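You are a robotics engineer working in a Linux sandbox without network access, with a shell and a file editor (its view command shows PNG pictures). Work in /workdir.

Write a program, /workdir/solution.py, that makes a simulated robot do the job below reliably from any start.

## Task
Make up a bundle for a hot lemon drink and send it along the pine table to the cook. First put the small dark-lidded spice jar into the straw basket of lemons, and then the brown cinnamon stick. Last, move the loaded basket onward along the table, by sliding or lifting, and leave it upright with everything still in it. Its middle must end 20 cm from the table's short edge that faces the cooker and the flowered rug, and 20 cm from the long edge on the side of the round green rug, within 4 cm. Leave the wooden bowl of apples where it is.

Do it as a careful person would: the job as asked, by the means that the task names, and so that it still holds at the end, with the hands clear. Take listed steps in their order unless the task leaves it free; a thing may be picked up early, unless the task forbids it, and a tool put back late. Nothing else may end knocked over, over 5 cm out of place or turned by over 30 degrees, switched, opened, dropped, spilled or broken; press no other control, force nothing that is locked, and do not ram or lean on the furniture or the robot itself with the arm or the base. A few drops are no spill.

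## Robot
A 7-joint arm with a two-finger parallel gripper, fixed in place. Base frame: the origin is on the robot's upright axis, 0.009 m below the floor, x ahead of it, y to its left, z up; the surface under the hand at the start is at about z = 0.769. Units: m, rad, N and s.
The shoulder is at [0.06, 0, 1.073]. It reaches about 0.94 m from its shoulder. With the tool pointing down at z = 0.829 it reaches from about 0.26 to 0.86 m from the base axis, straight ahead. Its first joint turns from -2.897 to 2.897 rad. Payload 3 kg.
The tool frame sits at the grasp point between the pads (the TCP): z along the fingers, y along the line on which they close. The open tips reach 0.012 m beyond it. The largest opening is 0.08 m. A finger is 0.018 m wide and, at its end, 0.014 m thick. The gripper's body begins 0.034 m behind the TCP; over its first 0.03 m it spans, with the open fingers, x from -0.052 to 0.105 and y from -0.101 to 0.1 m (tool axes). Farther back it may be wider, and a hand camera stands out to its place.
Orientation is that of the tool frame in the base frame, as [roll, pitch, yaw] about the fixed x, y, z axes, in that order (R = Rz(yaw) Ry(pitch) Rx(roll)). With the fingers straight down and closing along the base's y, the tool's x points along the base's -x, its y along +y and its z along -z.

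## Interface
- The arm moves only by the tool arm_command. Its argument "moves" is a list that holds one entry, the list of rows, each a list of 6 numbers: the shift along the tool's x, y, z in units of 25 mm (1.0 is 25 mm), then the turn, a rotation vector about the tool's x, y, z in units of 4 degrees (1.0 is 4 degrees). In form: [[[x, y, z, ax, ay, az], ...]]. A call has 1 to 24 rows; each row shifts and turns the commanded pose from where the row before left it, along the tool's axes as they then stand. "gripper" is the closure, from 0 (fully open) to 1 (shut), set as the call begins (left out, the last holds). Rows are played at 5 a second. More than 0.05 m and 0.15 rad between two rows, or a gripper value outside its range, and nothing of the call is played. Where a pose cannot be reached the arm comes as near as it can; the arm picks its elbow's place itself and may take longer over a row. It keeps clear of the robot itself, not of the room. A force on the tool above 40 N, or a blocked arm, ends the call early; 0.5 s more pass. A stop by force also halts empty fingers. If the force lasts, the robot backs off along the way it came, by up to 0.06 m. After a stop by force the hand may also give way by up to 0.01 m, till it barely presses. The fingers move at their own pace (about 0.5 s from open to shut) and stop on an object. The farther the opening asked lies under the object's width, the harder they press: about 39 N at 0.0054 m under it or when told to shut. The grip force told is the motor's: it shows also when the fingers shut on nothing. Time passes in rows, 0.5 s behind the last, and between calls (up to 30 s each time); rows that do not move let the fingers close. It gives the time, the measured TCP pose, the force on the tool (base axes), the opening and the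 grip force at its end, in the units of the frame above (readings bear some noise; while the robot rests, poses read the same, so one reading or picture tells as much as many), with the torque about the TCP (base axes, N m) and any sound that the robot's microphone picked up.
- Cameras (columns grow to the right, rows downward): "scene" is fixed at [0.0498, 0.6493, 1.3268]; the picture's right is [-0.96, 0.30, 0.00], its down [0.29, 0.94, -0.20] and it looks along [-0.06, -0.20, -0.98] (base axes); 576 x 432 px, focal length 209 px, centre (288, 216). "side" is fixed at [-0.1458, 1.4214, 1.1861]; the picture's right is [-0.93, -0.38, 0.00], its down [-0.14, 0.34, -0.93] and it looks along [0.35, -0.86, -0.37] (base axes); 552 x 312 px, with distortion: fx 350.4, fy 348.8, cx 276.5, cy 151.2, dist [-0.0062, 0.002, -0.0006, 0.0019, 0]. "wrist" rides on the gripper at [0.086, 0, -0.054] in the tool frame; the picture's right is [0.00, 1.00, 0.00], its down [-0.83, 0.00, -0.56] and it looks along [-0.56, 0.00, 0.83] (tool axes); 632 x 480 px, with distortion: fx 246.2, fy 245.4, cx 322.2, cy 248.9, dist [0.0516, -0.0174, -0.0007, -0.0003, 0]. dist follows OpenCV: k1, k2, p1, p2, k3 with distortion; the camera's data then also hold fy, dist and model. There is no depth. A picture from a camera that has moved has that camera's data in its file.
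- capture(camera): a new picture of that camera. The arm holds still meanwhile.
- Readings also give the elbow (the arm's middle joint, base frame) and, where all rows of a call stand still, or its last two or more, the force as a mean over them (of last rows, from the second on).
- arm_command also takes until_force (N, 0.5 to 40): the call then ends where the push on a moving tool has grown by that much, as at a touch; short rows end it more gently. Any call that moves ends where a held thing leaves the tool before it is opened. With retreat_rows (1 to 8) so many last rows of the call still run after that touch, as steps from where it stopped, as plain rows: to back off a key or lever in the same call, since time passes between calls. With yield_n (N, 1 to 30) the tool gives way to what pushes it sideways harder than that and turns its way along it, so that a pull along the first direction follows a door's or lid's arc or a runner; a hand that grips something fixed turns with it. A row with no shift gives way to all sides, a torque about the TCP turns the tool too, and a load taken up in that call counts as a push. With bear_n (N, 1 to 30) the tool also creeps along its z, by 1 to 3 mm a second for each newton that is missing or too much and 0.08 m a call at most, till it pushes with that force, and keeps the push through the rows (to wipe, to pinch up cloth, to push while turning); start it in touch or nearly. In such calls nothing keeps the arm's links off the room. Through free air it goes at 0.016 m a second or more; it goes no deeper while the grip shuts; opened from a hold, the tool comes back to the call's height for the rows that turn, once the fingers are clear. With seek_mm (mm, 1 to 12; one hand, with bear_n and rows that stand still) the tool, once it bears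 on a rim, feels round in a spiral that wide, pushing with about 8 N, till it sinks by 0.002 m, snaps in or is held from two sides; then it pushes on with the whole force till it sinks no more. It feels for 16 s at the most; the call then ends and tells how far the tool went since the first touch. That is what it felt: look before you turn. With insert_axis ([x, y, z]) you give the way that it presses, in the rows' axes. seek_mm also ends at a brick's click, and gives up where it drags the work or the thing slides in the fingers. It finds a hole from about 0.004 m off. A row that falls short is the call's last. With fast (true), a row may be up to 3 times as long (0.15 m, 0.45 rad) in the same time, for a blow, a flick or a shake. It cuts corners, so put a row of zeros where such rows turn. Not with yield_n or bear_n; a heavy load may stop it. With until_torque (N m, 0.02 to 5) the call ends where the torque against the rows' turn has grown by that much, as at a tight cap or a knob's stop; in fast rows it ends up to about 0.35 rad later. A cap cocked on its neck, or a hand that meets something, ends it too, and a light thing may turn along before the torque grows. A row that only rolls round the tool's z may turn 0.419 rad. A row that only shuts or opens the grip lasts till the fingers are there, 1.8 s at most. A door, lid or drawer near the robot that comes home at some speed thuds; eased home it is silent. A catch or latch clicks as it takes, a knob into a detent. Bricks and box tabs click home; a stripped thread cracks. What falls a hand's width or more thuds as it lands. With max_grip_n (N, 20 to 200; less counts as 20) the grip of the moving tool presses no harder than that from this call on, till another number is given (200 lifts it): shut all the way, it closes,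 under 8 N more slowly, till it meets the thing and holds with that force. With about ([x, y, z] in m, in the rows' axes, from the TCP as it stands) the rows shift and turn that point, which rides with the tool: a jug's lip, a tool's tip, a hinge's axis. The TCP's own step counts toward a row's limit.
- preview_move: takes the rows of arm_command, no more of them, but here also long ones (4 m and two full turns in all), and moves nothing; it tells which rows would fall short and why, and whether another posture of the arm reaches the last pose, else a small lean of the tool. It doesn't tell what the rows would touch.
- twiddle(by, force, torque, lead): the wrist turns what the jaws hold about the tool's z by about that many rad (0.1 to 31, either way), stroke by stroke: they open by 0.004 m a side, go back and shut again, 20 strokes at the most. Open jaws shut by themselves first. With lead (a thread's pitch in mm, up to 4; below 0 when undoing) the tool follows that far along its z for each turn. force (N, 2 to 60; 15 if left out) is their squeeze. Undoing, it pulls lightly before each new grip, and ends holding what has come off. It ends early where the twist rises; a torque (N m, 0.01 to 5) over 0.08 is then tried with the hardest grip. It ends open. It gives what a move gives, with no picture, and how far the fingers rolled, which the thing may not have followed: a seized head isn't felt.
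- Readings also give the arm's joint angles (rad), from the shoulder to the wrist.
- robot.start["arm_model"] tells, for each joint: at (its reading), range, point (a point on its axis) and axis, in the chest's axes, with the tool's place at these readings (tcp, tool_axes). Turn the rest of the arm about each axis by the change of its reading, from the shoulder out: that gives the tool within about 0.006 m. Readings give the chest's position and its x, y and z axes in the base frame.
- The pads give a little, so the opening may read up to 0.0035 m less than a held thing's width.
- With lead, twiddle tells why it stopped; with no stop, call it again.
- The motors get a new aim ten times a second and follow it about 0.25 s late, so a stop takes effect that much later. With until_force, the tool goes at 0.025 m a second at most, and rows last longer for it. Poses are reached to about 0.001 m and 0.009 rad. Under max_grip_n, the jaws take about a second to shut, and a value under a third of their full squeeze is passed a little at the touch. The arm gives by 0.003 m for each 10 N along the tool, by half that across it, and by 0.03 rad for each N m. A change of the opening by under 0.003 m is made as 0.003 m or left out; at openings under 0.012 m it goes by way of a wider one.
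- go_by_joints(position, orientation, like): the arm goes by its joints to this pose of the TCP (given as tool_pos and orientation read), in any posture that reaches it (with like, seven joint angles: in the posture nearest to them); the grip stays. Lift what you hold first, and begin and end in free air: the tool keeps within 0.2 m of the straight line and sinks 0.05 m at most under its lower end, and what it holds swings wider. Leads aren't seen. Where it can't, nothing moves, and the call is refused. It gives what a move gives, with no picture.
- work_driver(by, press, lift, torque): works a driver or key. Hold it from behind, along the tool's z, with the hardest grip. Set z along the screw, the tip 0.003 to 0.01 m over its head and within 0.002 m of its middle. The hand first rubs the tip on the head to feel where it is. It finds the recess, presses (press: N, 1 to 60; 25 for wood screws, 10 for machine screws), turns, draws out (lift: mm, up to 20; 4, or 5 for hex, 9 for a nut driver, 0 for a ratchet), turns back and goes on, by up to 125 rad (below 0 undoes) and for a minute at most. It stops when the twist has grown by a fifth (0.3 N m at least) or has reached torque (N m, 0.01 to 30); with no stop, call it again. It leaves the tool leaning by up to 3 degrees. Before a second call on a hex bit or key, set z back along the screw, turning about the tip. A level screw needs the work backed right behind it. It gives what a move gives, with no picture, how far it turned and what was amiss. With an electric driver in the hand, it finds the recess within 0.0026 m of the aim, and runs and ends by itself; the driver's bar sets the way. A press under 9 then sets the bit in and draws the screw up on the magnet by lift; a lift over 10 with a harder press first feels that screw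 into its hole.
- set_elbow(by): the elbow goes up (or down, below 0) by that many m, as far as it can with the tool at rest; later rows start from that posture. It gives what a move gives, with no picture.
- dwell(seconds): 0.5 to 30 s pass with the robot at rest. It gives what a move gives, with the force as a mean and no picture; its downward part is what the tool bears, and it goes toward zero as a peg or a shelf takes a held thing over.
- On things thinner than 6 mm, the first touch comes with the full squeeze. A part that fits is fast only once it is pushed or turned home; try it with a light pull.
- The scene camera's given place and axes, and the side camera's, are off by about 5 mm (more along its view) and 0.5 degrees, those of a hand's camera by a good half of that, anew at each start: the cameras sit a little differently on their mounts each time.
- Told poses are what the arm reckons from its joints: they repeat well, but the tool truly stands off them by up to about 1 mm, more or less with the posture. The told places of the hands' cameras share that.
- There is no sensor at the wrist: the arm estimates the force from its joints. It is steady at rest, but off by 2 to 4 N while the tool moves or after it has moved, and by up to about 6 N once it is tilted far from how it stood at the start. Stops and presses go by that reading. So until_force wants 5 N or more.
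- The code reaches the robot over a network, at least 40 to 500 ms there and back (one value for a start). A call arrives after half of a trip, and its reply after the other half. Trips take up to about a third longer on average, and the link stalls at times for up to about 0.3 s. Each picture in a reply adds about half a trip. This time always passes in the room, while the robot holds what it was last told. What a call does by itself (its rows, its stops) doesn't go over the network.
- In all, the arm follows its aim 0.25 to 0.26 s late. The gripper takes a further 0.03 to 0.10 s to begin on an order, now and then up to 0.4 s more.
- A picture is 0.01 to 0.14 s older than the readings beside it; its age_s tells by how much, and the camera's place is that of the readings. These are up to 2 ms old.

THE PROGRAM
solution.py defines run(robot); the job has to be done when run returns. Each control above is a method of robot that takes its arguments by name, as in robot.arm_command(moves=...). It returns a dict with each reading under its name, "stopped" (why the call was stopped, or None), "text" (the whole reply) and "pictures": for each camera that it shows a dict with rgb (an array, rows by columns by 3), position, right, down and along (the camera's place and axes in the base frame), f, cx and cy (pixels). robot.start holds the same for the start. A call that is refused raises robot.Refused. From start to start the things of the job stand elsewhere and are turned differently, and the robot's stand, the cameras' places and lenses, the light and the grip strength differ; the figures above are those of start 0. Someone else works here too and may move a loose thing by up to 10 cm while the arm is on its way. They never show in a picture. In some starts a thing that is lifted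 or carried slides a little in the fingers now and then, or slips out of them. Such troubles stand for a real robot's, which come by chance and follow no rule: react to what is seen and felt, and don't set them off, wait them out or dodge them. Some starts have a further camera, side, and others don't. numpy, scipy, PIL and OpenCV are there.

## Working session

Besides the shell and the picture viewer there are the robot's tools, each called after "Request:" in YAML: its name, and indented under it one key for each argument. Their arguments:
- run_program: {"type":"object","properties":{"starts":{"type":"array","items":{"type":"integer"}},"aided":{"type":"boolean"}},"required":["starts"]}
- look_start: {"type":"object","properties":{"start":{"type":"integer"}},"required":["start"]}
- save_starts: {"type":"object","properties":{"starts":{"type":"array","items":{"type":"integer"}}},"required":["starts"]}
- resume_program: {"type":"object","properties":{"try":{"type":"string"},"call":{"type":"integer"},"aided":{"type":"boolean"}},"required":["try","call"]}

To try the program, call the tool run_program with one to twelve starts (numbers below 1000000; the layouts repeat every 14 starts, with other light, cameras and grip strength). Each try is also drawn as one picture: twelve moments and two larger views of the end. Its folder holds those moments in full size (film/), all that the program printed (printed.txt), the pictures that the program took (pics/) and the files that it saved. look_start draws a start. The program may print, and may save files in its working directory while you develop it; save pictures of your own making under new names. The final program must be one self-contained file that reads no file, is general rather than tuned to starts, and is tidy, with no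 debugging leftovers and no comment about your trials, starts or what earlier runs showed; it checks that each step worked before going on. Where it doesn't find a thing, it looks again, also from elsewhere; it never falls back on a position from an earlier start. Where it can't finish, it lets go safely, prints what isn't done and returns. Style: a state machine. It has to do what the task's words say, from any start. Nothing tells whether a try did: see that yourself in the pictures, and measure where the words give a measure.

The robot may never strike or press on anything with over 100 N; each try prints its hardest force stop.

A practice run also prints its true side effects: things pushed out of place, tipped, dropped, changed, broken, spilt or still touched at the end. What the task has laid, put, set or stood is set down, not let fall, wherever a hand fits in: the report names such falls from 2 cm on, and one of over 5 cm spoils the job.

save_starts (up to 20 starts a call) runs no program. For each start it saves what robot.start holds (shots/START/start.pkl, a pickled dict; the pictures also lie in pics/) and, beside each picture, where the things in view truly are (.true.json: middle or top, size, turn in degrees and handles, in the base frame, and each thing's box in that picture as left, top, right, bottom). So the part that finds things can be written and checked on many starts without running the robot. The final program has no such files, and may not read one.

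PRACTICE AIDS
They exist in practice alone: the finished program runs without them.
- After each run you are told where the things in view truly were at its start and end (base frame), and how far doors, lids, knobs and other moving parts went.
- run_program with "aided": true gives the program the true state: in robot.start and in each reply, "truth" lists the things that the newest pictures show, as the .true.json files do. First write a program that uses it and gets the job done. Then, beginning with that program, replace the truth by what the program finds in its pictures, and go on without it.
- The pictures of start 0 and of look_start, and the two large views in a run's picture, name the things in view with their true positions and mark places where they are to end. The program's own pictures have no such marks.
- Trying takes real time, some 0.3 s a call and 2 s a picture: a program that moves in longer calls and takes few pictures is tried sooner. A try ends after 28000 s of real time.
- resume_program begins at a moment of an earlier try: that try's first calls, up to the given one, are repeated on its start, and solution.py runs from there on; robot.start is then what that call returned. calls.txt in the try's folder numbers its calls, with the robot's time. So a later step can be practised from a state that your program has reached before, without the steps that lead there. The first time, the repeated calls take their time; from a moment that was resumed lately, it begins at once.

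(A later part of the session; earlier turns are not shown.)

```bash
cd /workdir && sed -n 1,620p solution.py
```

```text
"""Put the spice jar and the cinnamon stick into the lemon basket, then slide it to the cook.

The program is a state machine (class Job). Things are measured with the wrist camera,
looked at again before each touch, and checked after each step. Units: m, rad, N.
"""

import contextlib
import itertools
from collections import Counter
from dataclasses import dataclass, field, replace
from enum import Enum, auto
from functools import partial

import cv2
import numpy as np
from scipy import ndimage
from scipy.spatial.transform import Rotation

# The task.
GOAL_INSET = 0.20
GOAL_TOLERANCE = 0.04

# Rough sizes of the things; their heights count from the table top.
ROUGH_TABLE_Z = 0.765
BASKET_RADIUS = 0.12
RIM_HEIGHT = 0.047
RIM_WIDTH = 0.014
BASKET_FLOOR = 0.005
LEMON_RADIUS = 0.028
LEMON_MIDDLE = 0.033
LEMON_TOP = 0.063
BOWL_RADIUS = 0.135
BOWL_RIM = 0.088
BOWL_TOP = 0.105
JAR_RADIUS = 0.022
JAR_LENGTH = 0.085
LID_RADIUS = 0.0205
LID_DEPTH = 0.015
STICK_RADIUS = 0.006
STICK_LENGTHS = (0.070, 0.096)

# The robot.
SHOULDER = np.array([0.06, 0.0, 1.073])
UPPER_ARM = 0.3266
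FOREARM = 0.3928
FOREARM_KINK = 0.212
WRIST_OFFSET = 0.088
HAND_LENGTH = 0.207
ARM_GIVE = 0.0003
FULL_OPENING = 0.08
TIP = 0.0123
PADS_MIDDLE = np.array([0.0026, 0.0, 0.0025])
PADS_APART = 0.088
PAD_GREY = 72

# How the work is done; heights are those of the grasp point over the table top.
SURVEY_Z = 1.25
FAR_LOOK = 0.36
CLOSE_LOOK = 0.20
TRAVEL_HEIGHT = 0.16
GAUGE_LOOK = 0.11
JAR_GRIP = 0.018
UPRIGHT_TILT = 0.35
STICK_GRIP = 0.014
STICK_HEIGHT = 0.0155
STICK_RELEASE = 0.018
RIM_OPENING = 0.027
RIM_LEAN = np.radians(18)
RAKE_STROKE = 0.07
RAKE_GAP = 0.028
RAKE_LEANS = (0.1, 0.3, 0.44, 0.65, 0.85)
TOUCH_FORCE = 7
SOFT_GRIP = 20
FIRM_GRIP = 200

# Lengths of a row of motion, which lasts 0.2 s.
BRISK = 0.04
STEADY = 0.025
SLOW = 0.014
GUARDED = 0.005
CREEPING = 0.002


class Mishap(Exception):
    """A step went wrong; the job takes stock and goes on."""


class Stuck(Exception):
    """The job can't be finished."""


# ------------------------------------------------------------------ geometry

UP = np.array([0.0, 0.0, 1.0])


def unit(angle):
    return np.stack([np.cos(angle), np.sin(angle)], axis=-1)


CIRCLE = unit(np.linspace(0, 2 * np.pi, 48, endpoint=False))


def left_of(vector):
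    return np.array([-vector[1], vector[0]])


def heading(vector):
    return float(np.arctan2(vector[1], vector[0]))


def wrap(angle, period=2 * np.pi):
    return (angle + period / 2) % period - period / 2


def length(vectors):
    return np.linalg.norm(vectors, axis=-1)


def at(xy, z):
    """Points with the given x, y and height."""
    xy = np.asarray(xy, float)[..., :2]
    return np.concatenate([xy, np.broadcast_to(z, xy.shape[:-1])[..., None]], axis=-1)


def outside(first, second):
    """The distance from a body, given the distances beyond two of its faces; below 0 within."""
    corner = np.hypot(np.maximum(first, 0), np.maximum(second, 0))
    return corner + np.minimum(np.maximum(first, second), 0)


def blur(image, sigma):
    return cv2.GaussianBlur(np.asarray(image, np.float32), (0, 0), sigma)


def masked_blur(image, valid, sigma):
    return blur(image * valid, sigma) / np.maximum(blur(valid, sigma), 1e-3)


class Grid:
    """A square raster on a level plane; its first index runs along `angle`."""

    def __init__(self, centre, half, step, angle=0.0):
        self.centre, self.step = np.array(centre[:2], float), step
        self.middle = int(round(half / step))
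        self.axes = np.array([unit(angle), left_of(unit(angle))])
        self.xy = self.point(np.moveaxis(np.indices((2 * self.middle + 1,) * 2), 0, -1))

    def point(self, index):
        return self.centre + (np.asarray(index) - self.middle) * self.step @ self.axes

    def read(self, values, xy):
        index = (xy - self.centre) @ self.axes.T / self.step + self.middle
        flat = ndimage.map_coordinates(values, index.reshape(-1, 2).T, order=1, mode="nearest")
        return flat.reshape(index.shape[:-1])


@dataclass
class Rod:
    """A cylinder: the stick, or the jar with its axis toward the lid."""

    middle: np.ndarray
    axis: np.ndarray
    span: float
    radius: float

    @property
    def centre(self):
        return self.middle[:2]

    @property
    def tilt(self):
        return float(np.arccos(np.clip(self.axis[2], -1, 1)))

    def from_end(self, distance):
        return self.middle + (self.span / 2 - distance) * self.axis

    def reversed(self):
        return replace(self, axis=-self.axis)

    def corners(self, grow=0.0):
        first = at(left_of(unit(heading(self.axis))), 0)
        ring = (self.radius + grow) * CIRCLE @ [first, np.cross(self.axis, first)]
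        return np.concatenate([self.from_end(-grow) + ring, self.from_end(self.span + grow) + ring])

    def distance(self, points):
        along = (points - self.middle) @ self.axis
        aside = length(points - self.middle - along[..., None] * self.axis)
        return outside(abs(along) - self.span / 2, aside - self.radius)


@dataclass
class Dish:
    """A round vessel on the table at height z, taken as solid up to the top of its load."""

    centre: np.ndarray
    z: float
    radius: float
    foot: float
    rim: float
    top: float

    def corners(self, grow=0.0):
        rings = ((self.foot, 0), (self.radius, self.rim), (0.75 * self.radius, self.top))
        return np.concatenate([at(self.centre + (radius + grow) * CIRCLE, self.z + height)
                               for radius, height in rings])

    def radius_at(self, height):
        return self.foot + (self.radius - self.foot) * np.clip(height / self.rim, 0, 1) ** 0.7

    def distance(self, points):
        height, aside = points[..., 2] - self.z, length(points[..., :2] - self.centre)
        return np.minimum(outside(height - self.rim, aside - self.radius_at(height)),
                          outside(height - self.top, aside - 0.75 * self.radius))


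# ------------------------------------------------------------------ the hand


def bearing(xy):
    """The direction in which the arm reaches out to a point."""
    return heading(xy[:2] - SHOULDER[:2])


@dataclass
class Pose:
    """A pose of the tool. Fingers down, its camera looks toward `yaw`; `lean` then tips it."""

    position: np.ndarray
    yaw: float
    lean: np.ndarray = field(default_factory=lambda: np.zeros(2))

    @classmethod
    def from_reading(cls, reading):
        matrix = Rotation.from_euler("xyz", reading["orientation"]).as_matrix()
        back = -matrix[:, 2]
        lean = unit(heading(back)) * np.arctan2(length(back[:2]), back[2])
        upright = Rotation.from_rotvec(-at(left_of(lean), 0)).apply(matrix[:, 0])
        return cls(np.array(reading["tool_pos"], float), heading(-upright), lean)

    @property
    def matrix(self):
        turn = Rotation.from_rotvec(at(left_of(self.lean), 0)) * Rotation.from_rotvec(self.yaw * UP)
        return turn.as_matrix() * [-1, 1, -1]

    @property
    def twist(self):
        """The wrist's turn from the middle of its range."""
        return wrap(self.yaw - bearing(self.position) - np.pi / 4)

    def place(self, points):
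        """Points given in the tool's axes, in the base frame."""
        return self.position + np.asarray(points) @ self.matrix.T

    def shifted(self, by):
        return Pose(self.position + by, self.yaw, self.lean)

    def at_height(self, z):
        return Pose(at(self.position, z), self.yaw, self.lean)

    def backed(self, distance):
        return self.shifted(-distance * self.matrix[:, 2])

    def turn_to(self, other):
        """The change of yaw on the way to another pose that keeps the wrist within its range."""
        return other.twist - self.twist + wrap(bearing(other.position) - bearing(self.position))

    def angle_to(self, other):
        return abs(self.turn_to(other)) + length(other.lean - self.lean)

    def toward(self, other, share):
        return Pose(self.position + share * (other.position - self.position),
                    self.yaw + share * self.turn_to(other),
                    self.lean + share * (other.lean - self.lean))

    def in_reach(self):
        """An estimate from the arm's lengths and its wrist's ranges, with the elbow straight up."""
        root = self.backed(HAND_LENGTH).position - SHOULDER
        pitch = self.lean @ unit(heading(root))
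        wrist = np.array([length(root[:2]), root[2]]) + WRIST_OFFSET * unit(np.pi - pitch)
        stretch, leaning = length(wrist), length(self.lean) > 0.05
        if not (0.205 if leaning else 0.17) < stretch < 0.708 or abs(self.twist) > 2.6:
            return False
        corner = np.arccos((FOREARM**2 + stretch**2 - UPPER_ARM**2) / (2 * FOREARM * stretch))
        bend = heading(wrist) - corner - FOREARM_KINK + np.pi / 2 + pitch
        return bend > 0.05 or not leaning


def box(xs, ys, zs):
    """Points that fill a box, some 12 mm apart."""
    ticks = [np.linspace(a, b, 2 + int(abs(b - a) / 0.012)) for a, b in (xs, ys, zs)]
    return np.array(list(itertools.product(*ticks)))


def finger(side, opening, grow=0.0):
    """Points on one finger, in the tool's axes."""
    inner, half = opening / 2 - grow, 0.009 + grow
    return np.array([[x, side * (inner + share * (thick + 2 * grow)), z]
                     for z, thick in ((TIP + grow, 0.014), (0.0, 0.015), (-0.012, 0.018),
                                      (-0.024, 0.026), (-0.04, 0.027))
                     for x in (-half, 0, half) for share in (0, 0.5, 1)])


PALM = box((-0.021, 0.021), (-0.101, 0.101), (-0.055, -0.036))
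HAND = np.concatenate([
    PALM,
    box((-0.031, 0.031), (-0.103, 0.103), (-0.1, -0.06)),
    box((-0.054, -0.03), (-0.02, 0.02), (-0.1, -0.055)),
    box((0.068, 0.107), (-0.018, 0.018), (-0.08, -0.04)),
    box((-0.045, 0.045), (-0.07, 0.07), (-0.13, -0.11)),
])


# ------------------------------------------------------------------ pictures


@dataclass
class Mount:
    """Corrections for the wrist camera: of its place, in the tool's axes, and of its colours."""

    offset: np.ndarray = field(default_factory=lambda: np.zeros(3))
    gain: np.ndarray = field(default_factory=lambda: np.ones(3))


class View:
    """A wrist picture with its camera model. `clear` is false where the hand is in the way."""

    def __init__(self, picture, pose, opening, mount, load=()):
        self.pose = pose
        self.position = np.array(picture["position"], float) + pose.matrix @ mount.offset
        self.axes = np.array([picture["right"], picture["down"], picture["along"]], float)
        self.focal = np.array([picture["f"], picture.get("fy", picture["f"])], float)
        self.middle = np.array([picture["cx"], picture["cy"]], float)
        self.dist = np.array(picture.get("dist", np.zeros(5)), float)
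        self.rgb = blur(picture["rgb"] * mount.gain, 0.7)
        self.clear = np.ones(self.rgb.shape[:2], bool)
        for part in (finger(-1, opening, 0.003), finger(1, opening, 0.003), PALM, *load):
            self.clear &= ~self.outline(pose.place(part))

    def project(self, points):
        local = (points - self.position) @ self.axes.T
        flat = local[..., :2] / np.maximum(local[..., 2:], 0.01)
        r2 = np.minimum((flat**2).sum(axis=-1, keepdims=True), 3.0)
        return flat * (1 + self.dist[0] * r2 + self.dist[1] * r2**2) * self.focal + self.middle

    def rays(self, pixels):
        """Directions through the pixels, scaled to a depth of one."""
        seen = ((np.asarray(pixels, float) - self.middle) / self.focal).reshape(-1, 1, 2)
        return at(cv2.undistortPoints(seen, np.eye(3), self.dist)[:, 0], 1.0) @ self.axes

    def spot(self, pixel, z):
        """The point at height z that a pixel shows."""
        ray = self.rays(pixel)[0]
        return self.position + ray * (z - self.position[2]) / min(ray[2], -1e-3)

    def shows(self, point):
        column, row = np.round(self.project(point)).astype(int)
        rows, columns = self.clear.shape
        return 0 <= row < rows and 0 <= column < columns and self.clear[row, column]

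    def outline(self, points):
        """The pixels that a convex body with these corners covers."""
        hull = cv2.convexHull(np.round(self.project(points) * 8).astype(np.int32))
        return cv2.fillConvexPoly(np.zeros(self.clear.shape, np.uint8), hull, 1, shift=3) > 0

    def flatten(self, grid, z, hiding=()):
        """The picture as it falls on the grid at height z, and where nothing hides that plane."""
        clear = self.clear.copy()
        for body in hiding:
            clear &= ~self.outline(np.maximum(body.corners(0.004), [-np.inf, -np.inf, z]))
        pixels = self.project(at(grid.xy, z)).astype(np.float32)
        rgb = cv2.remap(self.rgb, pixels, None, cv2.INTER_LINEAR, borderMode=cv2.BORDER_REPLICATE)
        return rgb, cv2.remap(clear.astype(np.uint8), pixels, None, cv2.INTER_NEAREST) > 0


def redness(rgb):
    return np.log((rgb[..., 0] + 2) / (rgb[..., 1] + 2))


def blueness(rgb):
    return (rgb[..., 2] + 2) / (rgb[..., 1] + 2)


def lightness(rgb):
    return np.log(rgb[..., 1] + 5)


def is_wood(rgb):
    return (redness(rgb) > -0.08) & (redness(rgb) < 0.6) & (blueness(rgb) < 0.88)


def is_teak(rgb):
    return redness(rgb) > 0.56


def is_lemon(rgb):
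    return (redness(rgb) < 0.33) & (blueness(rgb) < 0.42) & (rgb[..., 1] > 50)


def is_glint(rgb):
    return (redness(rgb) < 0.06) & (rgb[..., 1] > 110)


def is_lid(rgb, most=-0.06):
    return (redness(rgb) < most) & (blueness(rgb) > 0.55) & (rgb[..., 1] < 130)


def is_jar(rgb, least=0.72):
    return (redness(rgb) < 0.35) & (blueness(rgb) > least + 0.15 * (rgb[..., 1] > 130))


def is_rug_green(rgb):
    return (redness(rgb) < 0.13) & (blueness(rgb) < 0.72)


def tidy(mask, size):
    """The mask without specks and threads thinner than `size` cells."""
    disc = cv2.getStructuringElement(cv2.MORPH_ELLIPSE, (size, size))
    return cv2.morphologyEx(mask.astype(np.uint8), cv2.MORPH_OPEN, disc) > 0


def patches(mask, least=1):
    """The connected parts of a mask that have at least so many cells, largest first."""
    labels, _ = ndimage.label(mask)
    sizes = np.bincount(labels.ravel())[1:]
    return [labels == i + 1 for i in np.argsort(-sizes)[:30] if sizes[i] >= least]


def centroid(mask):
    """The middle of a patch in a picture, as column and row."""
    return np.array(ndimage.center_of_mass(mask))[::-1]


def crossing(sightings):
    """The point nearest to the rays through a pixel of each view, and how far they miss it."""
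    rays = [view.rays(pixel)[0] for view, pixel in sightings]
    across = np.array([np.eye(3) - np.outer(ray, ray) / (ray @ ray) for ray in rays])
    aside = np.array([each @ view.position for each, (view, _) in zip(across, sightings)])
    point = np.linalg.lstsq(across.sum(axis=0), aside.sum(axis=0), rcond=None)[0]
    return point, np.median(length(across @ point - aside))


def vote(views, grid, z, test):
    """Per cell, the share of the views that see it in which it passes the colour test."""
    flats = [view.flatten(grid, z) for view in views]
    passed = np.sum([test(rgb) & valid for rgb, valid in flats], axis=0)
    return passed / np.maximum(np.sum([valid for _, valid in flats], axis=0), 1)


def overlay(views, grid, z):
    """The mean of the views on the grid at height z; nan where none shows it."""
    flats = [view.flatten(grid, z) for view in views]
    count = np.sum([valid for _, valid in flats], axis=0)[..., None]
    total = np.sum([rgb * valid[..., None] for rgb, valid in flats], axis=0)
    return np.where(count > 0, total / np.maximum(count, 1), np.nan)


def find_mount(views):
    """Calibrate the camera on the open pads, which are grey and stay dark in all views."""
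    view, pose = views[-1], views[-1].pose
    brightest = np.max([each.rgb.max(axis=-1) for each in views], axis=0)
    usual = np.median([each.rgb for each in views], axis=0)
    centres, greys = [], []
    for side in (-0.5, 0.5):
        expected = view.project(pose.place(PADS_MIDDLE + [0, side * PADS_APART, 0]))
        left, top = np.round(expected).astype(int) - 65
        window = np.s_[top:top + 131, left:left + 131]
        dark = tidy(brightest[window] < 1.35 * blur(brightest[window], 12).min(), 7)
        for pad in patches(dark, 1400)[:1]:
            greys.append(usual[window][pad])
            if pad.sum() < 3400:
                centres.append(centroid(ndimage.binary_fill_holes(pad)) + [left, top])
    mount = Mount()
    if greys:
        grey = np.concatenate(greys)
        lit = grey.sum(axis=1) > np.median(grey.sum(axis=1))
        mount.gain = PAD_GREY / np.median(grey[lit], axis=0)
    if len(centres) == 2:
        rays = view.rays(centres)
        seen = view.position + rays.mean(axis=0) * PADS_APART / length(rays[1] - rays[0])
        mount.offset = PADS_MIDDLE - (seen - pose.position) @ pose.matrix
    return mount


# ------------------------------------------------------------------ the table


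@dataclass
class Table:
    """The top: `near` is its long edge along `across`, `ends` its short edges along `along`."""

    z: float
    angle: float
    near: float
    ends: list

    @property
    def across(self):
        return unit(self.angle)

    @property
    def along(self):
        return left_of(self.across)

    @property
    def middle(self):
        return self.point(0.35, np.mean(self.ends))

    def point(self, inset, station):
        return (self.near + inset) * self.across + station * self.along

    def grid(self, step):
        return Grid(self.middle, np.ptp(self.ends) / 2, step, self.angle)

    def inset(self, xy):
        return xy @ self.across - self.near

    def end_margin(self, xy):
        return np.minimum(xy @ self.along - self.ends[0], self.ends[1] - xy @ self.along)

    def margin(self, xy):
        """How far a point lies inside the part of the top that the arm works on."""
        inset = self.inset(xy)
        return np.minimum(np.minimum(inset, 0.65 - inset), self.end_margin(xy))


def agreement(views, grid, z):
    """Per cell, how alike the views' fine patterns are at height z, and how much they differ."""
    total = squares = count = wood = 0.0
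    for view in views:
        rgb, valid = view.flatten(grid, z)
        shade = lightness(rgb)
        detail = (masked_blur(shade, valid, 0.7) - masked_blur(shade, valid, 3)) * valid
        total, squares = total + detail, squares + detail**2
        count, wood = count + valid, wood + (is_wood(rgb) & valid)
    shared = count > 1
    power = masked_blur(squares / np.maximum(count, 1), shared, 3)
    common = masked_blur((total**2 - squares) / np.maximum(count * (count - 1), 1), shared, 3)
    usable = shared & (wood > 0.7 * count)
    difference = np.sqrt(np.maximum(power - common, 0))
    return common / (power + 1e-6) * usable, np.where(usable, difference, 1.0)


def find_height(views, grid, z):
    """The height near z at which the wood grain of all views coincides."""
    for step in (3 * grid.step, 0.5 * grid.step):
        heights = z + step * np.arange(-4, 5)
        scores = [(np.maximum(agreement(views, grid, h)[0], 0) ** 2).sum() for h in heights]
        z = heights[np.argmax(scores)]
    return z


def fit_edge(views, z, middle, outward, half):
    """The straight edge near `middle`: a point on it and its outward angle, or None."""
    run = np.linspace(-half, half, 60)
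    offsets, slopes = np.arange(-0.03, 0.051, 0.002), np.arange(-0.09, 0.091, 0.003)
    depth = offsets[:, None, None] + slopes[None, :, None] * run
    normal = unit(outward)
    points = middle + run[:, None] * left_of(normal) + depth[..., None] * normal
    grid = Grid(middle, half + 0.02, 0.002, outward)
    total = count = 0.0
    for view in views:
        rgb, valid = view.flatten(grid, z)
        valid = ndimage.binary_erosion(valid, iterations=4)
        change = ndimage.gaussian_filter(np.log(rgb + 20), (1.5, 3, 0), order=(1, 0, 0))
        total, count = total + change * valid[..., None], count + valid
    strength = grid.read(length(total) / np.maximum(count, 1), points)
    score = np.sqrt(strength).mean(axis=-1) ** 2
    i, j = np.unravel_index(score.argmax(), score.shape)
    if score[i, j] < max(0.012, 2.5 * np.median(score[:5])):
        return None
    return middle + offsets[i] * normal, outward - np.arctan(slopes[j])


def find_table(views):
    """The table top with the edges that the views show; an unseen short edge is None."""
    centre = np.mean([view.position[:2] + 0.4 * view.axes[2, :2] for view in views], axis=0)
    z = find_height(views, Grid(centre, 0.5, 0.004), ROUGH_TABLE_Z)
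    grid = Grid(centre, 0.95, 0.004)
    alike, difference = agreement(views, grid, z)
    sure = alike > 0.5
    if sure.sum() * grid.step**2 < 0.03:
        return None
    parts = patches(tidy(difference < 2 * np.percentile(difference[sure], 40), 7), 300)
    parts = [part for part in parts if alike[part].mean() > 0.3]
    if not parts or parts[0].sum() * grid.step**2 < 0.05:
        return None
    top = np.any([part for part in parts if part.sum() > 0.15 * parts[0].sum()], axis=0)

    # The grain runs along the table, so the shade changes fastest across it.
    doubled = 0j
    for view in views:
        rgb, valid = view.flatten(grid, z)
        dx, dy = np.gradient(lightness(rgb))
        change = (dx + 1j * dy)[top & ndimage.binary_erosion(valid, iterations=2)]
        doubled += (change**2 / (abs(change) + 1e-6)).sum()
    cells = grid.xy[top]
    angle = np.angle(doubled) / 2
    if cells.mean(axis=0) @ unit(angle) < 0:
        angle += np.pi

    table = Table(z, angle, np.percentile(cells @ unit(angle), 1) - 0.015, [None, None])
    first, last = np.percentile(cells[table.inset(cells) < 0.08] @ table.along, [3, 97])
    middle = table.point(0, (first + last) / 2)
    edge = fit_edge(views, z, middle, angle + np.pi, max((last - first) / 2, 0.1))
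    if edge is None:
        return None
    table.angle = wrap(edge[1] + np.pi)
    table.near = edge[0] @ table.across
    stations = cells[table.inset(cells) < 0.25] @ table.along
    for i, (side, share) in enumerate(((-1, 0.3), (1, 99.7))):
        station = np.percentile(stations, share) + side * 0.02
        beyond = at(table.point(0.16, station + side * 0.06), z)
        edge = fit_edge(views, z, table.point(0.16, station), table.angle + side * np.pi / 2, 0.11)
        if edge is not None and sum(view.shows(beyond) for view in views) > 1:
            table.ends[i] = edge[0] @ table.along
    return table


def find_goal(views, table):
```

```bash
cd /workdir && sed -n 620,1180p solution.py
```

```text
def find_goal(views, table):
    """Where the basket is to end, judged by the two rugs; None if they don't show."""
    grid = Grid(table.point(-0.3, np.mean(table.ends)), 1.7, 0.008)
    inset, station = table.inset(grid.xy), grid.xy @ table.along
    green = pattern = count = 0.0
    for view in views:
        rgb, valid = view.flatten(grid, 0.0)
        passing = grid.xy + (view.position[:2] - grid.xy) * table.z / view.position[2]
        valid &= np.minimum(table.inset(passing), table.end_margin(passing)) < -0.03
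        valid &= table.inset(passing) < 0.25
        shade = lightness(rgb)
        pattern = pattern + abs(shade - masked_blur(shade, valid, 4)) * valid
        green, count = green + (is_rug_green(blur(rgb, 2)) & valid), count + valid
    seen = count > 0
    green = tidy(green > count / 2, 9)
    flowered = tidy((masked_blur(pattern / np.maximum(count, 1), seen, 5) > 0.11) & seen, 15)
    beyond = flowered & ~green & (inset > -0.2)
    areas = [(beyond & (side * (station - end) > 0.1)).sum() * grid.step**2
             for side, end in zip((-1, 1), table.ends)]
    if (green & (inset < 0)).sum() * grid.step**2 < 0.03 or max(areas) < 0.03 + 2 * min(areas):
        return None
    if areas[1] > areas[0]:
        return table.point(GOAL_INSET, table.ends[1] - GOAL_INSET)
    return table.point(GOAL_INSET, table.ends[0] + GOAL_INSET)


# ------------------------------------------------------------------ the jar


def patch_over_table(view, table, test):
    """The largest patch of a colour and of a jar's size that shows whole over the table."""
    inner = ndimage.binary_erosion(view.clear)
    for patch in patches(tidy(test(blur(view.rgb, 0.8)) & view.clear, 3), 30):
        spot = view.spot(centroid(patch), table.z + 0.06)
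        area = patch.sum() * ((spot - view.position) @ view.axes[2] / view.focal[0]) ** 2
        if table.margin(spot[:2]) > -0.03 and 4e-4 < area < 0.01 and inner[patch].all():
            return ndimage.binary_fill_holes(ndimage.binary_dilation(patch))
    return None


def sight(views, table, test):
    """Where two or more views agree on such a patch, and each of them with its patch."""
    sightings = [(view, patch_over_table(view, table, test)) for view in views]
    sightings = [(view, patch) for view, patch in sightings if patch is not None]
    if len(sightings) > 1:
        point, miss = crossing([(view, centroid(patch)) for view, patch in sightings])
        if miss < 0.025 * length(point - views[0].position) and -0.02 < point[2] - table.z < 0.14:
            return point, sightings
    return None, []


def overlap(sightings, corners):
    """From 0 to 1, how well the patches match the outlines of a body."""
    outlines = [(view.outline(corners), patch) for view, patch in sightings]
    return np.mean([(body & patch).sum() / (body | patch).sum() for body, patch in outlines])


def coloured(view, corners, test):
    """The share of a body's outline that has a colour."""
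    outline = view.outline(corners) & view.clear
    return test(view.rgb[outline]).sum() / max(outline.sum(), 1)


def lid_of(jar):
    return Rod(jar.from_end(LID_DEPTH / 2), jar.axis, LID_DEPTH, LID_RADIUS).corners(-0.001)


def find_jar_by_lid(views, table):
    """The jar if it stands upright, else None."""
    lid, sightings = sight(views, table, is_lid)
    if lid is None or lid[2] - table.z < 0.8 * JAR_LENGTH:
        return None
    jar = Rod(lid - (JAR_LENGTH - LID_DEPTH) / 2 * UP, UP, JAR_LENGTH, JAR_RADIUS)
    return jar if overlap(sightings, lid_of(jar)) > 0.55 else None


def fit_jar_outline(views, table, test):
    """A score and the jar: lying, propped up, or on its head, which is handled as upright."""
    middle, sightings = sight(views, table, test)
    if middle is None:
        return 0.0, None

    def match(jar):
        lid = np.mean([coloured(view, lid_of(jar), partial(is_lid, most=0.02))
                       for view, _ in sightings])
        return overlap(sightings, jar.corners(-0.003)) + 0.2 * (lid if jar.tilt else 0.5)

    def seen_at(height):
        return np.mean([view.spot(centroid(patch), table.z + height)
                        for view, patch in sightings], axis=0)

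    poses = [(seen_at(JAR_RADIUS), at(way, 0)) for way in CIRCLE]
    if middle[2] - table.z > JAR_RADIUS + 0.008:
        poses += [(seen_at(0.9 * JAR_LENGTH) - 0.4 * JAR_LENGTH * UP, UP)]
        poses += [(middle, at(np.sin(tilt) * way, np.cos(tilt)))
                  for tilt in np.arange(0.4, 2.1, 0.4) for way in CIRCLE[::3]]
    jar = max((Rod(*pose, JAR_LENGTH, JAR_RADIUS) for pose in poses), key=match)

    # The clear neck and the lid may be missing from the patch.
    jar = max((replace(each, middle=each.middle + shift * at(each.axis, 0))
               for each in (jar, jar.reversed()) for shift in np.arange(0, 0.02, 0.003)), key=match)
    return match(jar), jar


def find_jar_by_outline(views, table):
    fits = [fit_jar_outline(views, table, partial(is_jar, least=least))
            for least in (0.72, 0.76, 0.8)]
    score, jar = max(fits, key=lambda fit: fit[0])
    return jar if score > 0.73 else None


def find_jar(views, table):
    return find_jar_by_lid(views, table) or find_jar_by_outline(views, table)


def jar_stays(view, table, jar):
    """Whether the view shows the jar where it was found."""
    lying = jar.middle[2] < table.z + 0.4 * JAR_LENGTH
    return coloured(view, jar.corners(-0.006) if lying else lid_of(jar), is_jar) > 0.7


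# ------------------------------------------------------------------ the basket and the bowl


@dataclass
class Basket(Dish):
    """`free` tells for each cell of `grid` how far the nearest lemon is."""

    grid: Grid = None
    free: np.ndarray = None

    def from_lemons(self, xy):
        return self.grid.read(self.free, xy)

    def room(self, xy):
        """The radius of the free disc around a point of the basket's floor."""
        return np.minimum(self.from_lemons(xy), self.foot - length(xy - self.centre))

    def holds(self, thing):
        return thing is not None and length(thing.centre - self.centre) < self.foot

    def seats(self, thing):
        """Whether a thing is right down in the basket and not perched on the lemons."""
        return self.holds(thing) and thing.middle[2] < self.z + self.rim + 0.01

    def distance(self, points):
        """To the wall or a lemon; as the lemons give way, they count as a little smaller."""
        height, aside = points[..., 2] - self.z, length(points[..., :2] - self.centre)
        wall = outside(height - self.rim,
                       np.maximum(aside - self.radius_at(height), self.foot - aside))
        lemons = np.hypot(np.maximum(self.from_lemons(points[..., :2]) + LEMON_RADIUS, 0),
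                          np.maximum(height - LEMON_MIDDLE, 0)) - 0.8 * LEMON_RADIUS
        return np.minimum(wall, np.maximum(lemons, aside - self.radius))


def densest(views, table, test, height, radius):
    """The middle of the disc over the table that has most of a colour, or None."""
    grid = table.grid(0.004)
    mask = tidy(vote(views, grid, table.z + height, test) > 0.6, 3) & (table.margin(grid.xy) > 0.04)
    disc = length(Grid([0, 0], radius, grid.step).xy) < radius
    density = blur(cv2.filter2D(mask.astype(np.float32), -1, disc / disc.sum()), 3)
    return grid.xy.reshape(-1, 2)[density.argmax()] if density.max() > 0.12 else None


def fit_ring(grid, radius, steps):
    """The circle of about this radius near the grid's middle that shows the given steps best.

    A step is a map, the offsets from the circle where it is high and low, and its usual size.
    Returns a score up to 1, the centre and the radius.
    """
    centre, radii = grid.centre, radius * np.arange(0.88, 1.12, 0.01)
    for half, pitch in ((0.048, 0.004), (0.004, 0.0008)):
        centres = Grid(centre, half, pitch).xy.reshape(-1, 1, 1, 2)
        score = 0.0
        for values, offsets, size in steps:
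            high, low = (grid.read(values, centres + (radii[:, None, None] + offset) * CIRCLE)
                         for offset in offsets)
            score += np.nan_to_num(np.clip(high - low, -size / 4, size), nan=size / 6).mean(axis=-1)
        i, j = np.unravel_index(score.argmax(), score.shape)
        centre = centres[i, 0, 0]
    return score[i, j] / sum(size for _, _, size in steps), centre, radii[j]


def find_bowl(views, table):
    middle = densest(views, table, is_teak, BOWL_RIM, BOWL_RADIUS)
    if middle is None:
        return None
    grid = Grid(middle, 0.22, 0.002)
    red = redness(blur(overlay(views, grid, table.z + BOWL_RIM), 1.2))
    score, centre, radius = fit_ring(grid, BOWL_RADIUS, [(red, (-0.01, -0.002), 0.5)])
    return Dish(centre, table.z, radius, 0.5 * radius, BOWL_RIM, BOWL_TOP) if score > 0.25 else None


def find_basket(views, table, jar=None):
    """The basket and the gaps between its lemons, or None. What no view shows counts as taken."""
    middle = densest(views, table, is_lemon, LEMON_MIDDLE, 0.85 * BASKET_RADIUS)
    if middle is None:
        return None

    # The rim is paler than the wall within it and less red than the wood around it.
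    grid = Grid(middle, 0.21, 0.0015)
    rgb = blur(overlay(views, grid, table.z + RIM_HEIGHT), 1.2)
    pale = lightness(rgb) - 2 * np.maximum(0.5 - blueness(rgb), 0)
    score, centre, radius = fit_ring(grid, BASKET_RADIUS, [
        (pale, (-0.0025, -0.0135), 0.6), (2 * redness(rgb), (0.009, -0.0025), 0.3)])
    if score < 0.3:
        return None

    grid = Grid(centre, radius + 0.01, 0.001)
    taken = length(grid.xy - centre) < radius - RIM_WIDTH
    hiding = [replace(jar, radius=0.8 * jar.radius)] if jar else []
    for view in views:
        rgb, valid = view.flatten(grid, table.z + LEMON_MIDDLE, hiding)
        taken &= ~tidy(~tidy(is_lemon(rgb) | is_glint(rgb) | ~valid, 5), 11)
    free = ndimage.distance_transform_edt(~taken) - ndimage.distance_transform_edt(taken)
    return Basket(centre, table.z, radius, 0.82 * radius, RIM_HEIGHT, LEMON_TOP,
                  grid, free * grid.step)


def basket_stays(view, table, basket):
    seen = find_basket([view], table)
    return seen is not None and length(seen.centre - basket.centre) < 0.018


# ------------------------------------------------------------------ the stick


def brownness(rgb):
    return redness(rgb) - 0.5 * lightness(rgb)


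def ridges(values, valid, grid, half, flank, least):
    """The narrow bars that stand out most from their flanks: contrast, middle and angle."""
    filling = masked_blur(values, valid, 0.02 / grid.step)
    values = blur(np.where(valid, values, filling), 0.14 * flank / grid.step)

    def shifted(image, by):
        return np.roll(image, np.round(grid.axes @ by / grid.step).astype(int), axis=(0, 1))

    scores = []
    for way in CIRCLE[:len(CIRCLE) // 2]:
        aside = flank * left_of(way)
        ridge = (values - np.maximum(shifted(values, aside), shifted(values, -aside))) * valid
        scores.append(sum(shifted(ridge, along * way) for along in np.linspace(-half, half, 7)) / 7)
    best, bars = np.max(scores, axis=0), []
    while len(bars) < 6 and best.max() > least:
        cell = np.unravel_index(best.argmax(), best.shape)
        way = CIRCLE[np.argmax([score[cell] for score in scores])]
        bars.append((best[cell], grid.xy[cell], heading(way)))
        best[length(grid.xy - grid.xy[cell]) < 0.05] = 0
    return bars


def fit_sides(grid, edges, offset):
    """The best bar about so far aside of the grid's axis: a point, its way, its sides' strength."""
    lines = [(grid.centre + aside * grid.axes[1], unit(turn) @ grid.axes, radius)
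             for aside in offset + np.linspace(-0.0028, 0.0028, 9)
             for turn in np.linspace(-0.3, 0.3, 35) for radius in (0.0055, 0.0063, 0.0071)]
    run = np.linspace(-0.028, 0.028, 24)[:, None]
    sides = np.array([[point + run * way + side * radius * left_of(way) for side in (-1, 1)]
                      for point, way, radius in lines])
    strengths = grid.read(edges, sides)
    best = np.sqrt(strengths).sum(axis=(1, 2)).argmax()
    return *lines[best][:2], np.percentile(strengths[best], 30, axis=1).min()


def fit_ends(grid, colour, point, way):
    """Where a bar's own colour ends: its middle, its length, and how clean and brown it is."""
    run = np.arange(-0.07, 0.07, grid.step)
    band = point + run[:, None] * way + np.linspace(-0.003, 0.003, 7)[:, None, None] * left_of(way)
    profile = np.stack([grid.read(colour[..., i], band) for i in range(3)], axis=-1)
    unlike = length(profile - np.median(profile[:, abs(run) < 0.025], axis=1, keepdims=True))
    rise = ndimage.gaussian_filter1d(np.minimum(unlike.mean(axis=0), 1), 2, order=1)
    spans = run - run[:, None]
    steps = (rise - rise[:, None]) - (spans < STICK_LENGTHS[0]) - (spans > STICK_LENGTHS[1])
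    first, last = np.unravel_index(steps.argmax(), steps.shape)
    crisp = max(min(-rise[first], rise[last]), 0)
    blotchy = unlike[:, first + 10:last - 10].mean()
    brown = 0.38 < np.median(profile[:, first:last, 1]) / 2 < 0.85
    middle = point + (run[first] + run[last]) / 2 * way
    return middle, spans[first, last], brown * np.sqrt(crisp) / (1 + 10 * blotchy)


def fit_stick(view, middle, angle, z):
    """The level stick near a rough middle and angle, with a score for how real it looks."""
    grid = Grid(middle, 0.075, 0.0005, angle)
    rgb, valid = view.flatten(grid, z)
    colour = np.dstack([lightness(rgb), 2 * redness(rgb), 2 * blueness(rgb)])
    edges = length(ndimage.gaussian_filter(colour, (4, 1, 0), order=(0, 1, 0))) * valid
    fits = []
    for offset in (-0.0056, 0, 0.0056):
        point, way, strength = fit_sides(grid, edges, offset)
        middle, span, clean = fit_ends(grid, colour, point, way)
        slant = abs((middle - view.position[:2]) @ way) / (view.position[2] - z)
        stick = Rod(at(middle, z), at(way, 0), span - 1.5 * STICK_RADIUS * slant, STICK_RADIUS)
        fits.append((clean * np.sqrt(strength) / (view.focal[0] * grid.step), stick))
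    return max(fits, key=lambda fit: fit[0])


def sticks_on_table(view, table, bodies):
    """Scores and Rods. Unlike a knot or a shadow, the stick has crisp edges all round."""
    grid, z = table.grid(0.002), table.z + STICK_RADIUS
    rgb, valid = view.flatten(grid, z, bodies)
    valid &= table.margin(grid.xy) > 0.005
    valid &= length(at(grid.xy, z) - view.position) < min(1.7 * (view.position[2] - z), 0.7)
    fits = [fit_stick(view, middle, angle, z)
            for _, middle, angle in ridges(brownness(rgb), valid, grid, 0.036, 0.024, 0.18)]
    return [(score, rod) for score, rod in fits
            if score > 0.09 and grid.read(valid * 1.0, rod.centre) > 0.9]


def sticks_over_basket(view, basket):
    """Scores and Rods. In the basket, the stick is the only thing that is redder than straw."""
    grid, z = Grid(basket.centre, basket.radius + 0.05, 0.0015), basket.z + LEMON_MIDDLE
    rgb, valid = view.flatten(grid, z)
    valid &= length(grid.xy - basket.centre) < basket.radius
    if valid.mean() < 0.2:
        return []
    red = np.maximum(redness(rgb), np.percentile(redness(rgb[valid]), 70))
    return [(score, fit_stick(view, middle, angle, z)[1])
            for score, middle, angle in ridges(red, valid, grid, 0.013, 0.016, 0.16)[:1]]


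def best_sightings(views, search, within):
    """The best score of all sightings, and the views and Rods that agree with it, best first."""
    seen = sorted([(score, view, rod) for view in views for score, rod in search(view)],
                  key=lambda each: -each[0])
    score, _, best = seen[0] if seen else (0.0, None, None)
    return score, [(view, rod) for _, view, rod in seen
                   if length(rod.middle - best.middle) < within]


def find_stick(views, table, basket, others):
    """The stick, or None. Over the basket, its height comes from two views."""
    search = partial(sticks_on_table, table=table, bodies=[basket, *others])
    score, lying = best_sightings(views, search, 0.006)
    _, stowed = best_sightings(views, partial(sticks_over_basket, basket=basket), 0.04)
    if lying and (score > 0.15 or not stowed):
        return replace(lying[0][1], middle=np.mean([rod.middle for _, rod in lying], axis=0))
    if len(stowed) > 1:
        point, _ = crossing([(view, view.project(rod.middle)) for view, rod in stowed])
        height = np.clip(point[2] - table.z, STICK_RADIUS, LEMON_TOP)
        return replace(stowed[0][1], middle=at(point, table.z + height))
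    return stowed[0][1] if stowed else None


def stick_stays(view, table, stick):
    """Whether the view shows a dark brown bar all along where the stick was found."""
    grid = Grid(stick.centre, 0.06, 0.001)
    rgb, valid = view.flatten(grid, stick.middle[2])
    brown = blur(np.where(valid & (table.margin(grid.xy) > 0.004), brownness(rgb), np.nan), 0.7)
    line = stick.centre + np.linspace(-0.42, 0.42, 9)[:, None] * stick.span * stick.axis[:2]
    contrast = grid.read(brown, line) - np.nanmedian(brown)
    return (contrast > 0.17).sum() >= 3 and not (contrast < 0.1).any()


# ------------------------------------------------------------------ plans


def clearance(pose, opening, bodies):
    """How near the hand comes to the bodies on the last of its way into a pose."""
    parts = np.concatenate([HAND, finger(-1, opening), finger(1, opening)])
    points = np.concatenate([pose.backed(back).place(parts) for back in (0, 0.04, 0.08)])
    return min(body.distance(points).min() for body in bodies)


def ranked(options, bodies):
    """Of (cost, pose, opening), the grasps in reach and clear of the bodies, best first."""
    rated = [(clearance(pose, opening, bodies), cost, pose, opening)
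             for cost, pose, opening in options if pose.in_reach()]
    rated.sort(key=lambda each: each[1] - min(each[0], 0.012))
    return [(pose, opening) for gap, _, pose, opening in rated if gap > 0.004]


def open_spot(table, bodies):
    """A handy place on the table, as far as may be from its edges and from the bodies."""
    spots = table.grid(0.02).xy.reshape(-1, 2)
    spots = spots[abs(length(spots - SHOULDER[:2]) - 0.53) < 0.09]
    gaps = [body.distance(at(spots, table.z + 0.02)) for body in bodies]
    return spots[np.min([1.3 * table.margin(spots), *gaps], axis=0).argmax()]


def route(start, goal, table, bowl, width):
    """Points that lead to the goal, `width` clear of the bowl and on the robot's side of it."""

    def from_far_side(point):
        return (heading(point - bowl.centre) - table.angle) % (2 * np.pi)

    keep, step = min(bowl.radius + width, length(goal - bowl.centre)), 0.98 * STEADY
    points = [start]
    while length(goal - points[-1]) > STEADY and len(points) < 80:
        point = points[-1] + step * unit(heading(goal - points[-1]))
        if length(point - bowl.centre) < keep:
            angle = from_far_side(points[-1])
            angle += np.clip(from_far_side(goal) - angle, -step / keep, step / keep)
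            point = bowl.centre + keep * unit(table.angle + angle)
        points.append(point)
    return points[1:] + [goal]


def jar_grasps(jar, table):
    """Grasps of the standing jar, from above."""
    position = at(jar.centre, table.z + JAR_LENGTH - JAR_GRIP)
    if jar.from_end(JAR_GRIP)[2] > position[2] + 0.01:
        position = jar.from_end(JAR_GRIP)
    return [(0.002 * abs(turn) + cost, Pose(position, bearing(position) + turn), opening)
            for turn in np.radians(np.arange(-90, 181, 15))
            for cost, opening in ((0.0, FULL_OPENING), (0.004, 0.064))]


def fallen_jar_grasps(jar):
    """Grasps across the fallen jar. The more the hand leans to the lid, the better."""
    yaw = heading(jar.axis)
    leaning = Pose(jar.from_end(JAR_GRIP), yaw, min(jar.tilt, np.radians(50)) * unit(yaw))
    level = [Pose(jar.middle + 0.004 * UP, yaw + turn) for turn in (0, np.pi)]
    return [(cost - 0.2 * opening, pose, opening) for opening in (0.076, 0.06)
            for cost, pose in zip((0.0, 0.02, 0.02), [leaning, *level])]


def jar_rests(jar, grasp, spot):
    """Poses that stand the held jar on a point or, from a level grasp, lay it crosswise."""
    if grasp.lean.any():
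        return [Pose(spot + (JAR_LENGTH - JAR_GRIP) * UP, yaw,
                     (length(grasp.lean) - jar.tilt) * unit(yaw))
                for yaw in bearing(spot) + np.radians([150, 120, 180, -100])]
    yaw = bearing(spot) + grasp.yaw - heading(jar.axis)
    return [Pose(spot + (JAR_RADIUS + 0.004) * UP, yaw + turn) for turn in (1.3, -1.3)]


def stick_grasps(stick, table):
    """Grasps near an end, with the rest of the stick ahead. Shutting lines up a skew one.

    Close to the robot, leaning outward keeps the wrist off the end of its range.
    """
    options = []
    for rod, skew in itertools.product((stick, stick.reversed()), (0, 0.3, -0.3, 0.6, -0.6)):
        point = rod.from_end(STICK_GRIP + 0.005 * abs(skew))
        cramp = float(np.clip(0.35 - length((point - SHOULDER)[:2]), 0, 0.09))
        cost = 0.012 * abs(skew) + 0.002 * (table.margin(point[:2]) < 0.02) + 0.08 * cramp
        for lean in {0.0, 1.2 * cramp}:
            pose = Pose(point, heading(-rod.axis) + skew, lean * unit(bearing(point)))
            options.append((cost + 0.0005 * abs(pose.twist) - 0.03 * lean,
                            pose.backed(STICK_HEIGHT - STICK_RADIUS), 0.036 + 0.02 * abs(skew)))
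    return options


def rake_holds(rod, lean):
    """Fingertips round a lying thing's end, beyond that end, or behind the thing.

    Each hold is the place of the tips, the side that the hand leans to, the opening, and the
    ways in which it can take the thing along.
    """
    for each in (rod, rod.reversed()):
        for side in unit(heading(each.axis) + np.linspace(-0.4, 0.4, 5)):
            yield each.from_end(0.012)[:2], side, 2 * rod.radius + RAKE_GAP, CIRCLE[::4]
        for side in (left_of(rod.axis), -left_of(rod.axis)):
            yield each.from_end(-0.022)[:2], side, 0.0, [-each.axis[:2]]
    slack = (0.014 + rod.radius + (rod.radius - 0.01) * np.sin(lean)) / np.cos(lean) - rod.radius
    for way in CIRCLE[::2]:
        along, across = abs(way @ rod.axis[:2]), abs(way @ left_of(rod.axis)) + 1e-6
        half = min(rod.span / 2, (0.016 + rod.radius * along) / across)
        back = half * along + rod.radius * across + slack
        yield rod.centre - back * way, way, RAKE_GAP * (1 - along) ** 2, [way]


def rake_strokes(rod, table, bodies):
    """Strokes that draw a lying thing toward the open, best first: pose, opening and shift."""

    def room(xy):
        return min(table.margin(xy), *(body.distance(at(xy, table.z + 0.04)) for body in bodies))

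    options = []
    for lean, flip in itertools.product(RAKE_LEANS, (0, np.pi)):
        z = table.z + rod.radius - 0.002 + 0.009 * np.sin(lean)
        for tips, side, opening, ways in rake_holds(rod, lean):
            pose = Pose(at(tips, z), heading(side) + flip, lean * side).backed(TIP)
            if (pose.in_reach() and pose.place(HAND)[:, 2].min() > table.z + 0.008
                    and clearance(pose, opening, bodies) > 0.004):
                options += [(room(rod.centre + RAKE_STROKE * way) - room(rod.centre),
                             pose, opening, at(RAKE_STROKE * way, 0)) for way in ways]
    options.sort(key=lambda each: 0.03 * length(each[1].lean) - each[0] - 0.6 * each[2])
    return ((pose, opening, shift) for gain, pose, opening, shift in options
            if gain > 0.005 and all(clearance(pose.shifted(share * shift), opening, bodies) > 0.004
                                    for share in (1, 0.66, 0.33)))


def stick_berths(basket, bowl, span):
    """The roomiest poses that lay the stick on the basket's floor, and the room that each has."""
    ahead = np.linspace(0.003 - STICK_GRIP, span - STICK_GRIP - 0.003, 12)
    shape = np.array([[x, 0, STICK_RADIUS] for x in ahead]
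                     + [[x, y, 0] for x in (-0.009, 0, 0.009) for y in (-0.021, 0.021)])
    spots = Grid(basket.centre, basket.foot, 0.002).xy.reshape(-1, 2)
    spots = spots[np.argsort(-basket.room(spots))[:1500]]
    z = basket.z + BASKET_FLOOR + STICK_HEIGHT
    poses, rooms = [], []
    for yaw in np.radians(np.arange(0, 360, 4)):
        outline = shape[:, :2] @ [unit(yaw), left_of(unit(yaw))]
        room = (basket.room(spots[:, None] + outline) - shape[:, 2]).min(axis=1)
        best = Pose(at(spots[room.argmax()], z), yaw)
        if best.in_reach() and clearance(best, STICK_RELEASE, [bowl]) > 0.015:
            order = np.argsort(-room)[:250]
            poses += [Pose(at(spots[i], z), yaw) for i in order]
            rooms += list(room[order])
    if not poses:
        raise Mishap("the hand can't get into the basket")
    order = np.argsort(rooms)[::-1][:6000]
    return [poses[i] for i in order], np.array(rooms)[order]


def gaps_to_jar(poses, span, places):
    """Per berth and place of the standing jar, the gap from the jar to the stick or the hand."""
    offsets = places - np.array([pose.position[:2] for pose in poses])[:, None]
    ways = unit(np.array([pose.yaw for pose in poses]))[:, None]
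    ahead = (offsets * ways).sum(axis=-1)
    aside = length(offsets - ahead[..., None] * ways)
    blocks = ((-STICK_GRIP, span - STICK_GRIP, STICK_RADIUS), (-0.028, 0.028, 0.103),
              (-0.107, 0.053, 0.02))
    return np.min([outside(np.maximum(back - ahead, ahead - front), aside - half)
                   for back, front, half in blocks], axis=0) - JAR_RADIUS


def plan_jar(basket, bowl, span):
    """Where to stand the jar so that the stick fits in too, and the least gap that this leaves."""
    places = Grid(basket.centre, basket.foot, 0.002).xy.reshape(-1, 2)
    room = basket.room(places) - JAR_RADIUS
    order = np.argsort(-room)[:max(1, min(500, (room > 0.002).sum()))]
    poses, rooms = stick_berths(basket, bowl, span)
    gaps = np.minimum(gaps_to_jar(poses, span, places[order]), rooms[:, None]).max(axis=0)
    gaps = np.minimum(gaps, room[order])
    return places[order][gaps.argmax()], gaps.max()


def plan_stick(basket, bowl, span, jar):
    """The pose that lays the stick beside the jar. A lemon may be brushed, the jar may not."""
    poses, rooms = stick_berths(basket, bowl, span)
    places = np.array([jar.from_end(back)[:2] for back in np.linspace(0.01, jar.span - 0.01, 5)])
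    gaps = gaps_to_jar(poses, span, places).min(axis=1)
    return poses[np.minimum(rooms, np.minimum(gaps, 5 * gaps - 0.012)).argmax()]


def spreading_poses(basket):
    """Poses for the shut fingers between two lemons, the widest gap first."""
    ways = CIRCLE[np.argsort(-basket.room(basket.centre + 0.62 * basket.radius * CIRCLE))]
    return [Pose(at(basket.centre + 0.69 * basket.radius * way, basket.z + LEMON_MIDDLE),
                 heading(-way)) for way in ways
            if basket.from_lemons(basket.centre + 0.69 * basket.radius * way) > 0.008]


def rim_grips(basket, bowl, jar, path, last_grip):
    """Grips on the rim between two lemons, each with the poses that it can slide through.

    A pinch turns the basket square to the fingers, which shifts it a little. So a grip from the
    same side as the last one is the most exact.
    """
    rated, z = [], basket.z + RIM_HEIGHT - 0.003
    for way, side in itertools.product(CIRCLE, (-np.pi / 2, np.pi / 2)):
        rim = basket.centre + 0.92 * basket.radius * way
        pose = Pose(at(rim, z), heading(way) + side, RIM_LEAN * way)
        room = basket.from_lemons(rim - 0.026 * way + np.outer([-0.009, 0.009], left_of(way))).min()
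        if room < -0.002 or clearance(pose, RIM_OPENING, [bowl, jar]) < 0.006:
            continue
```

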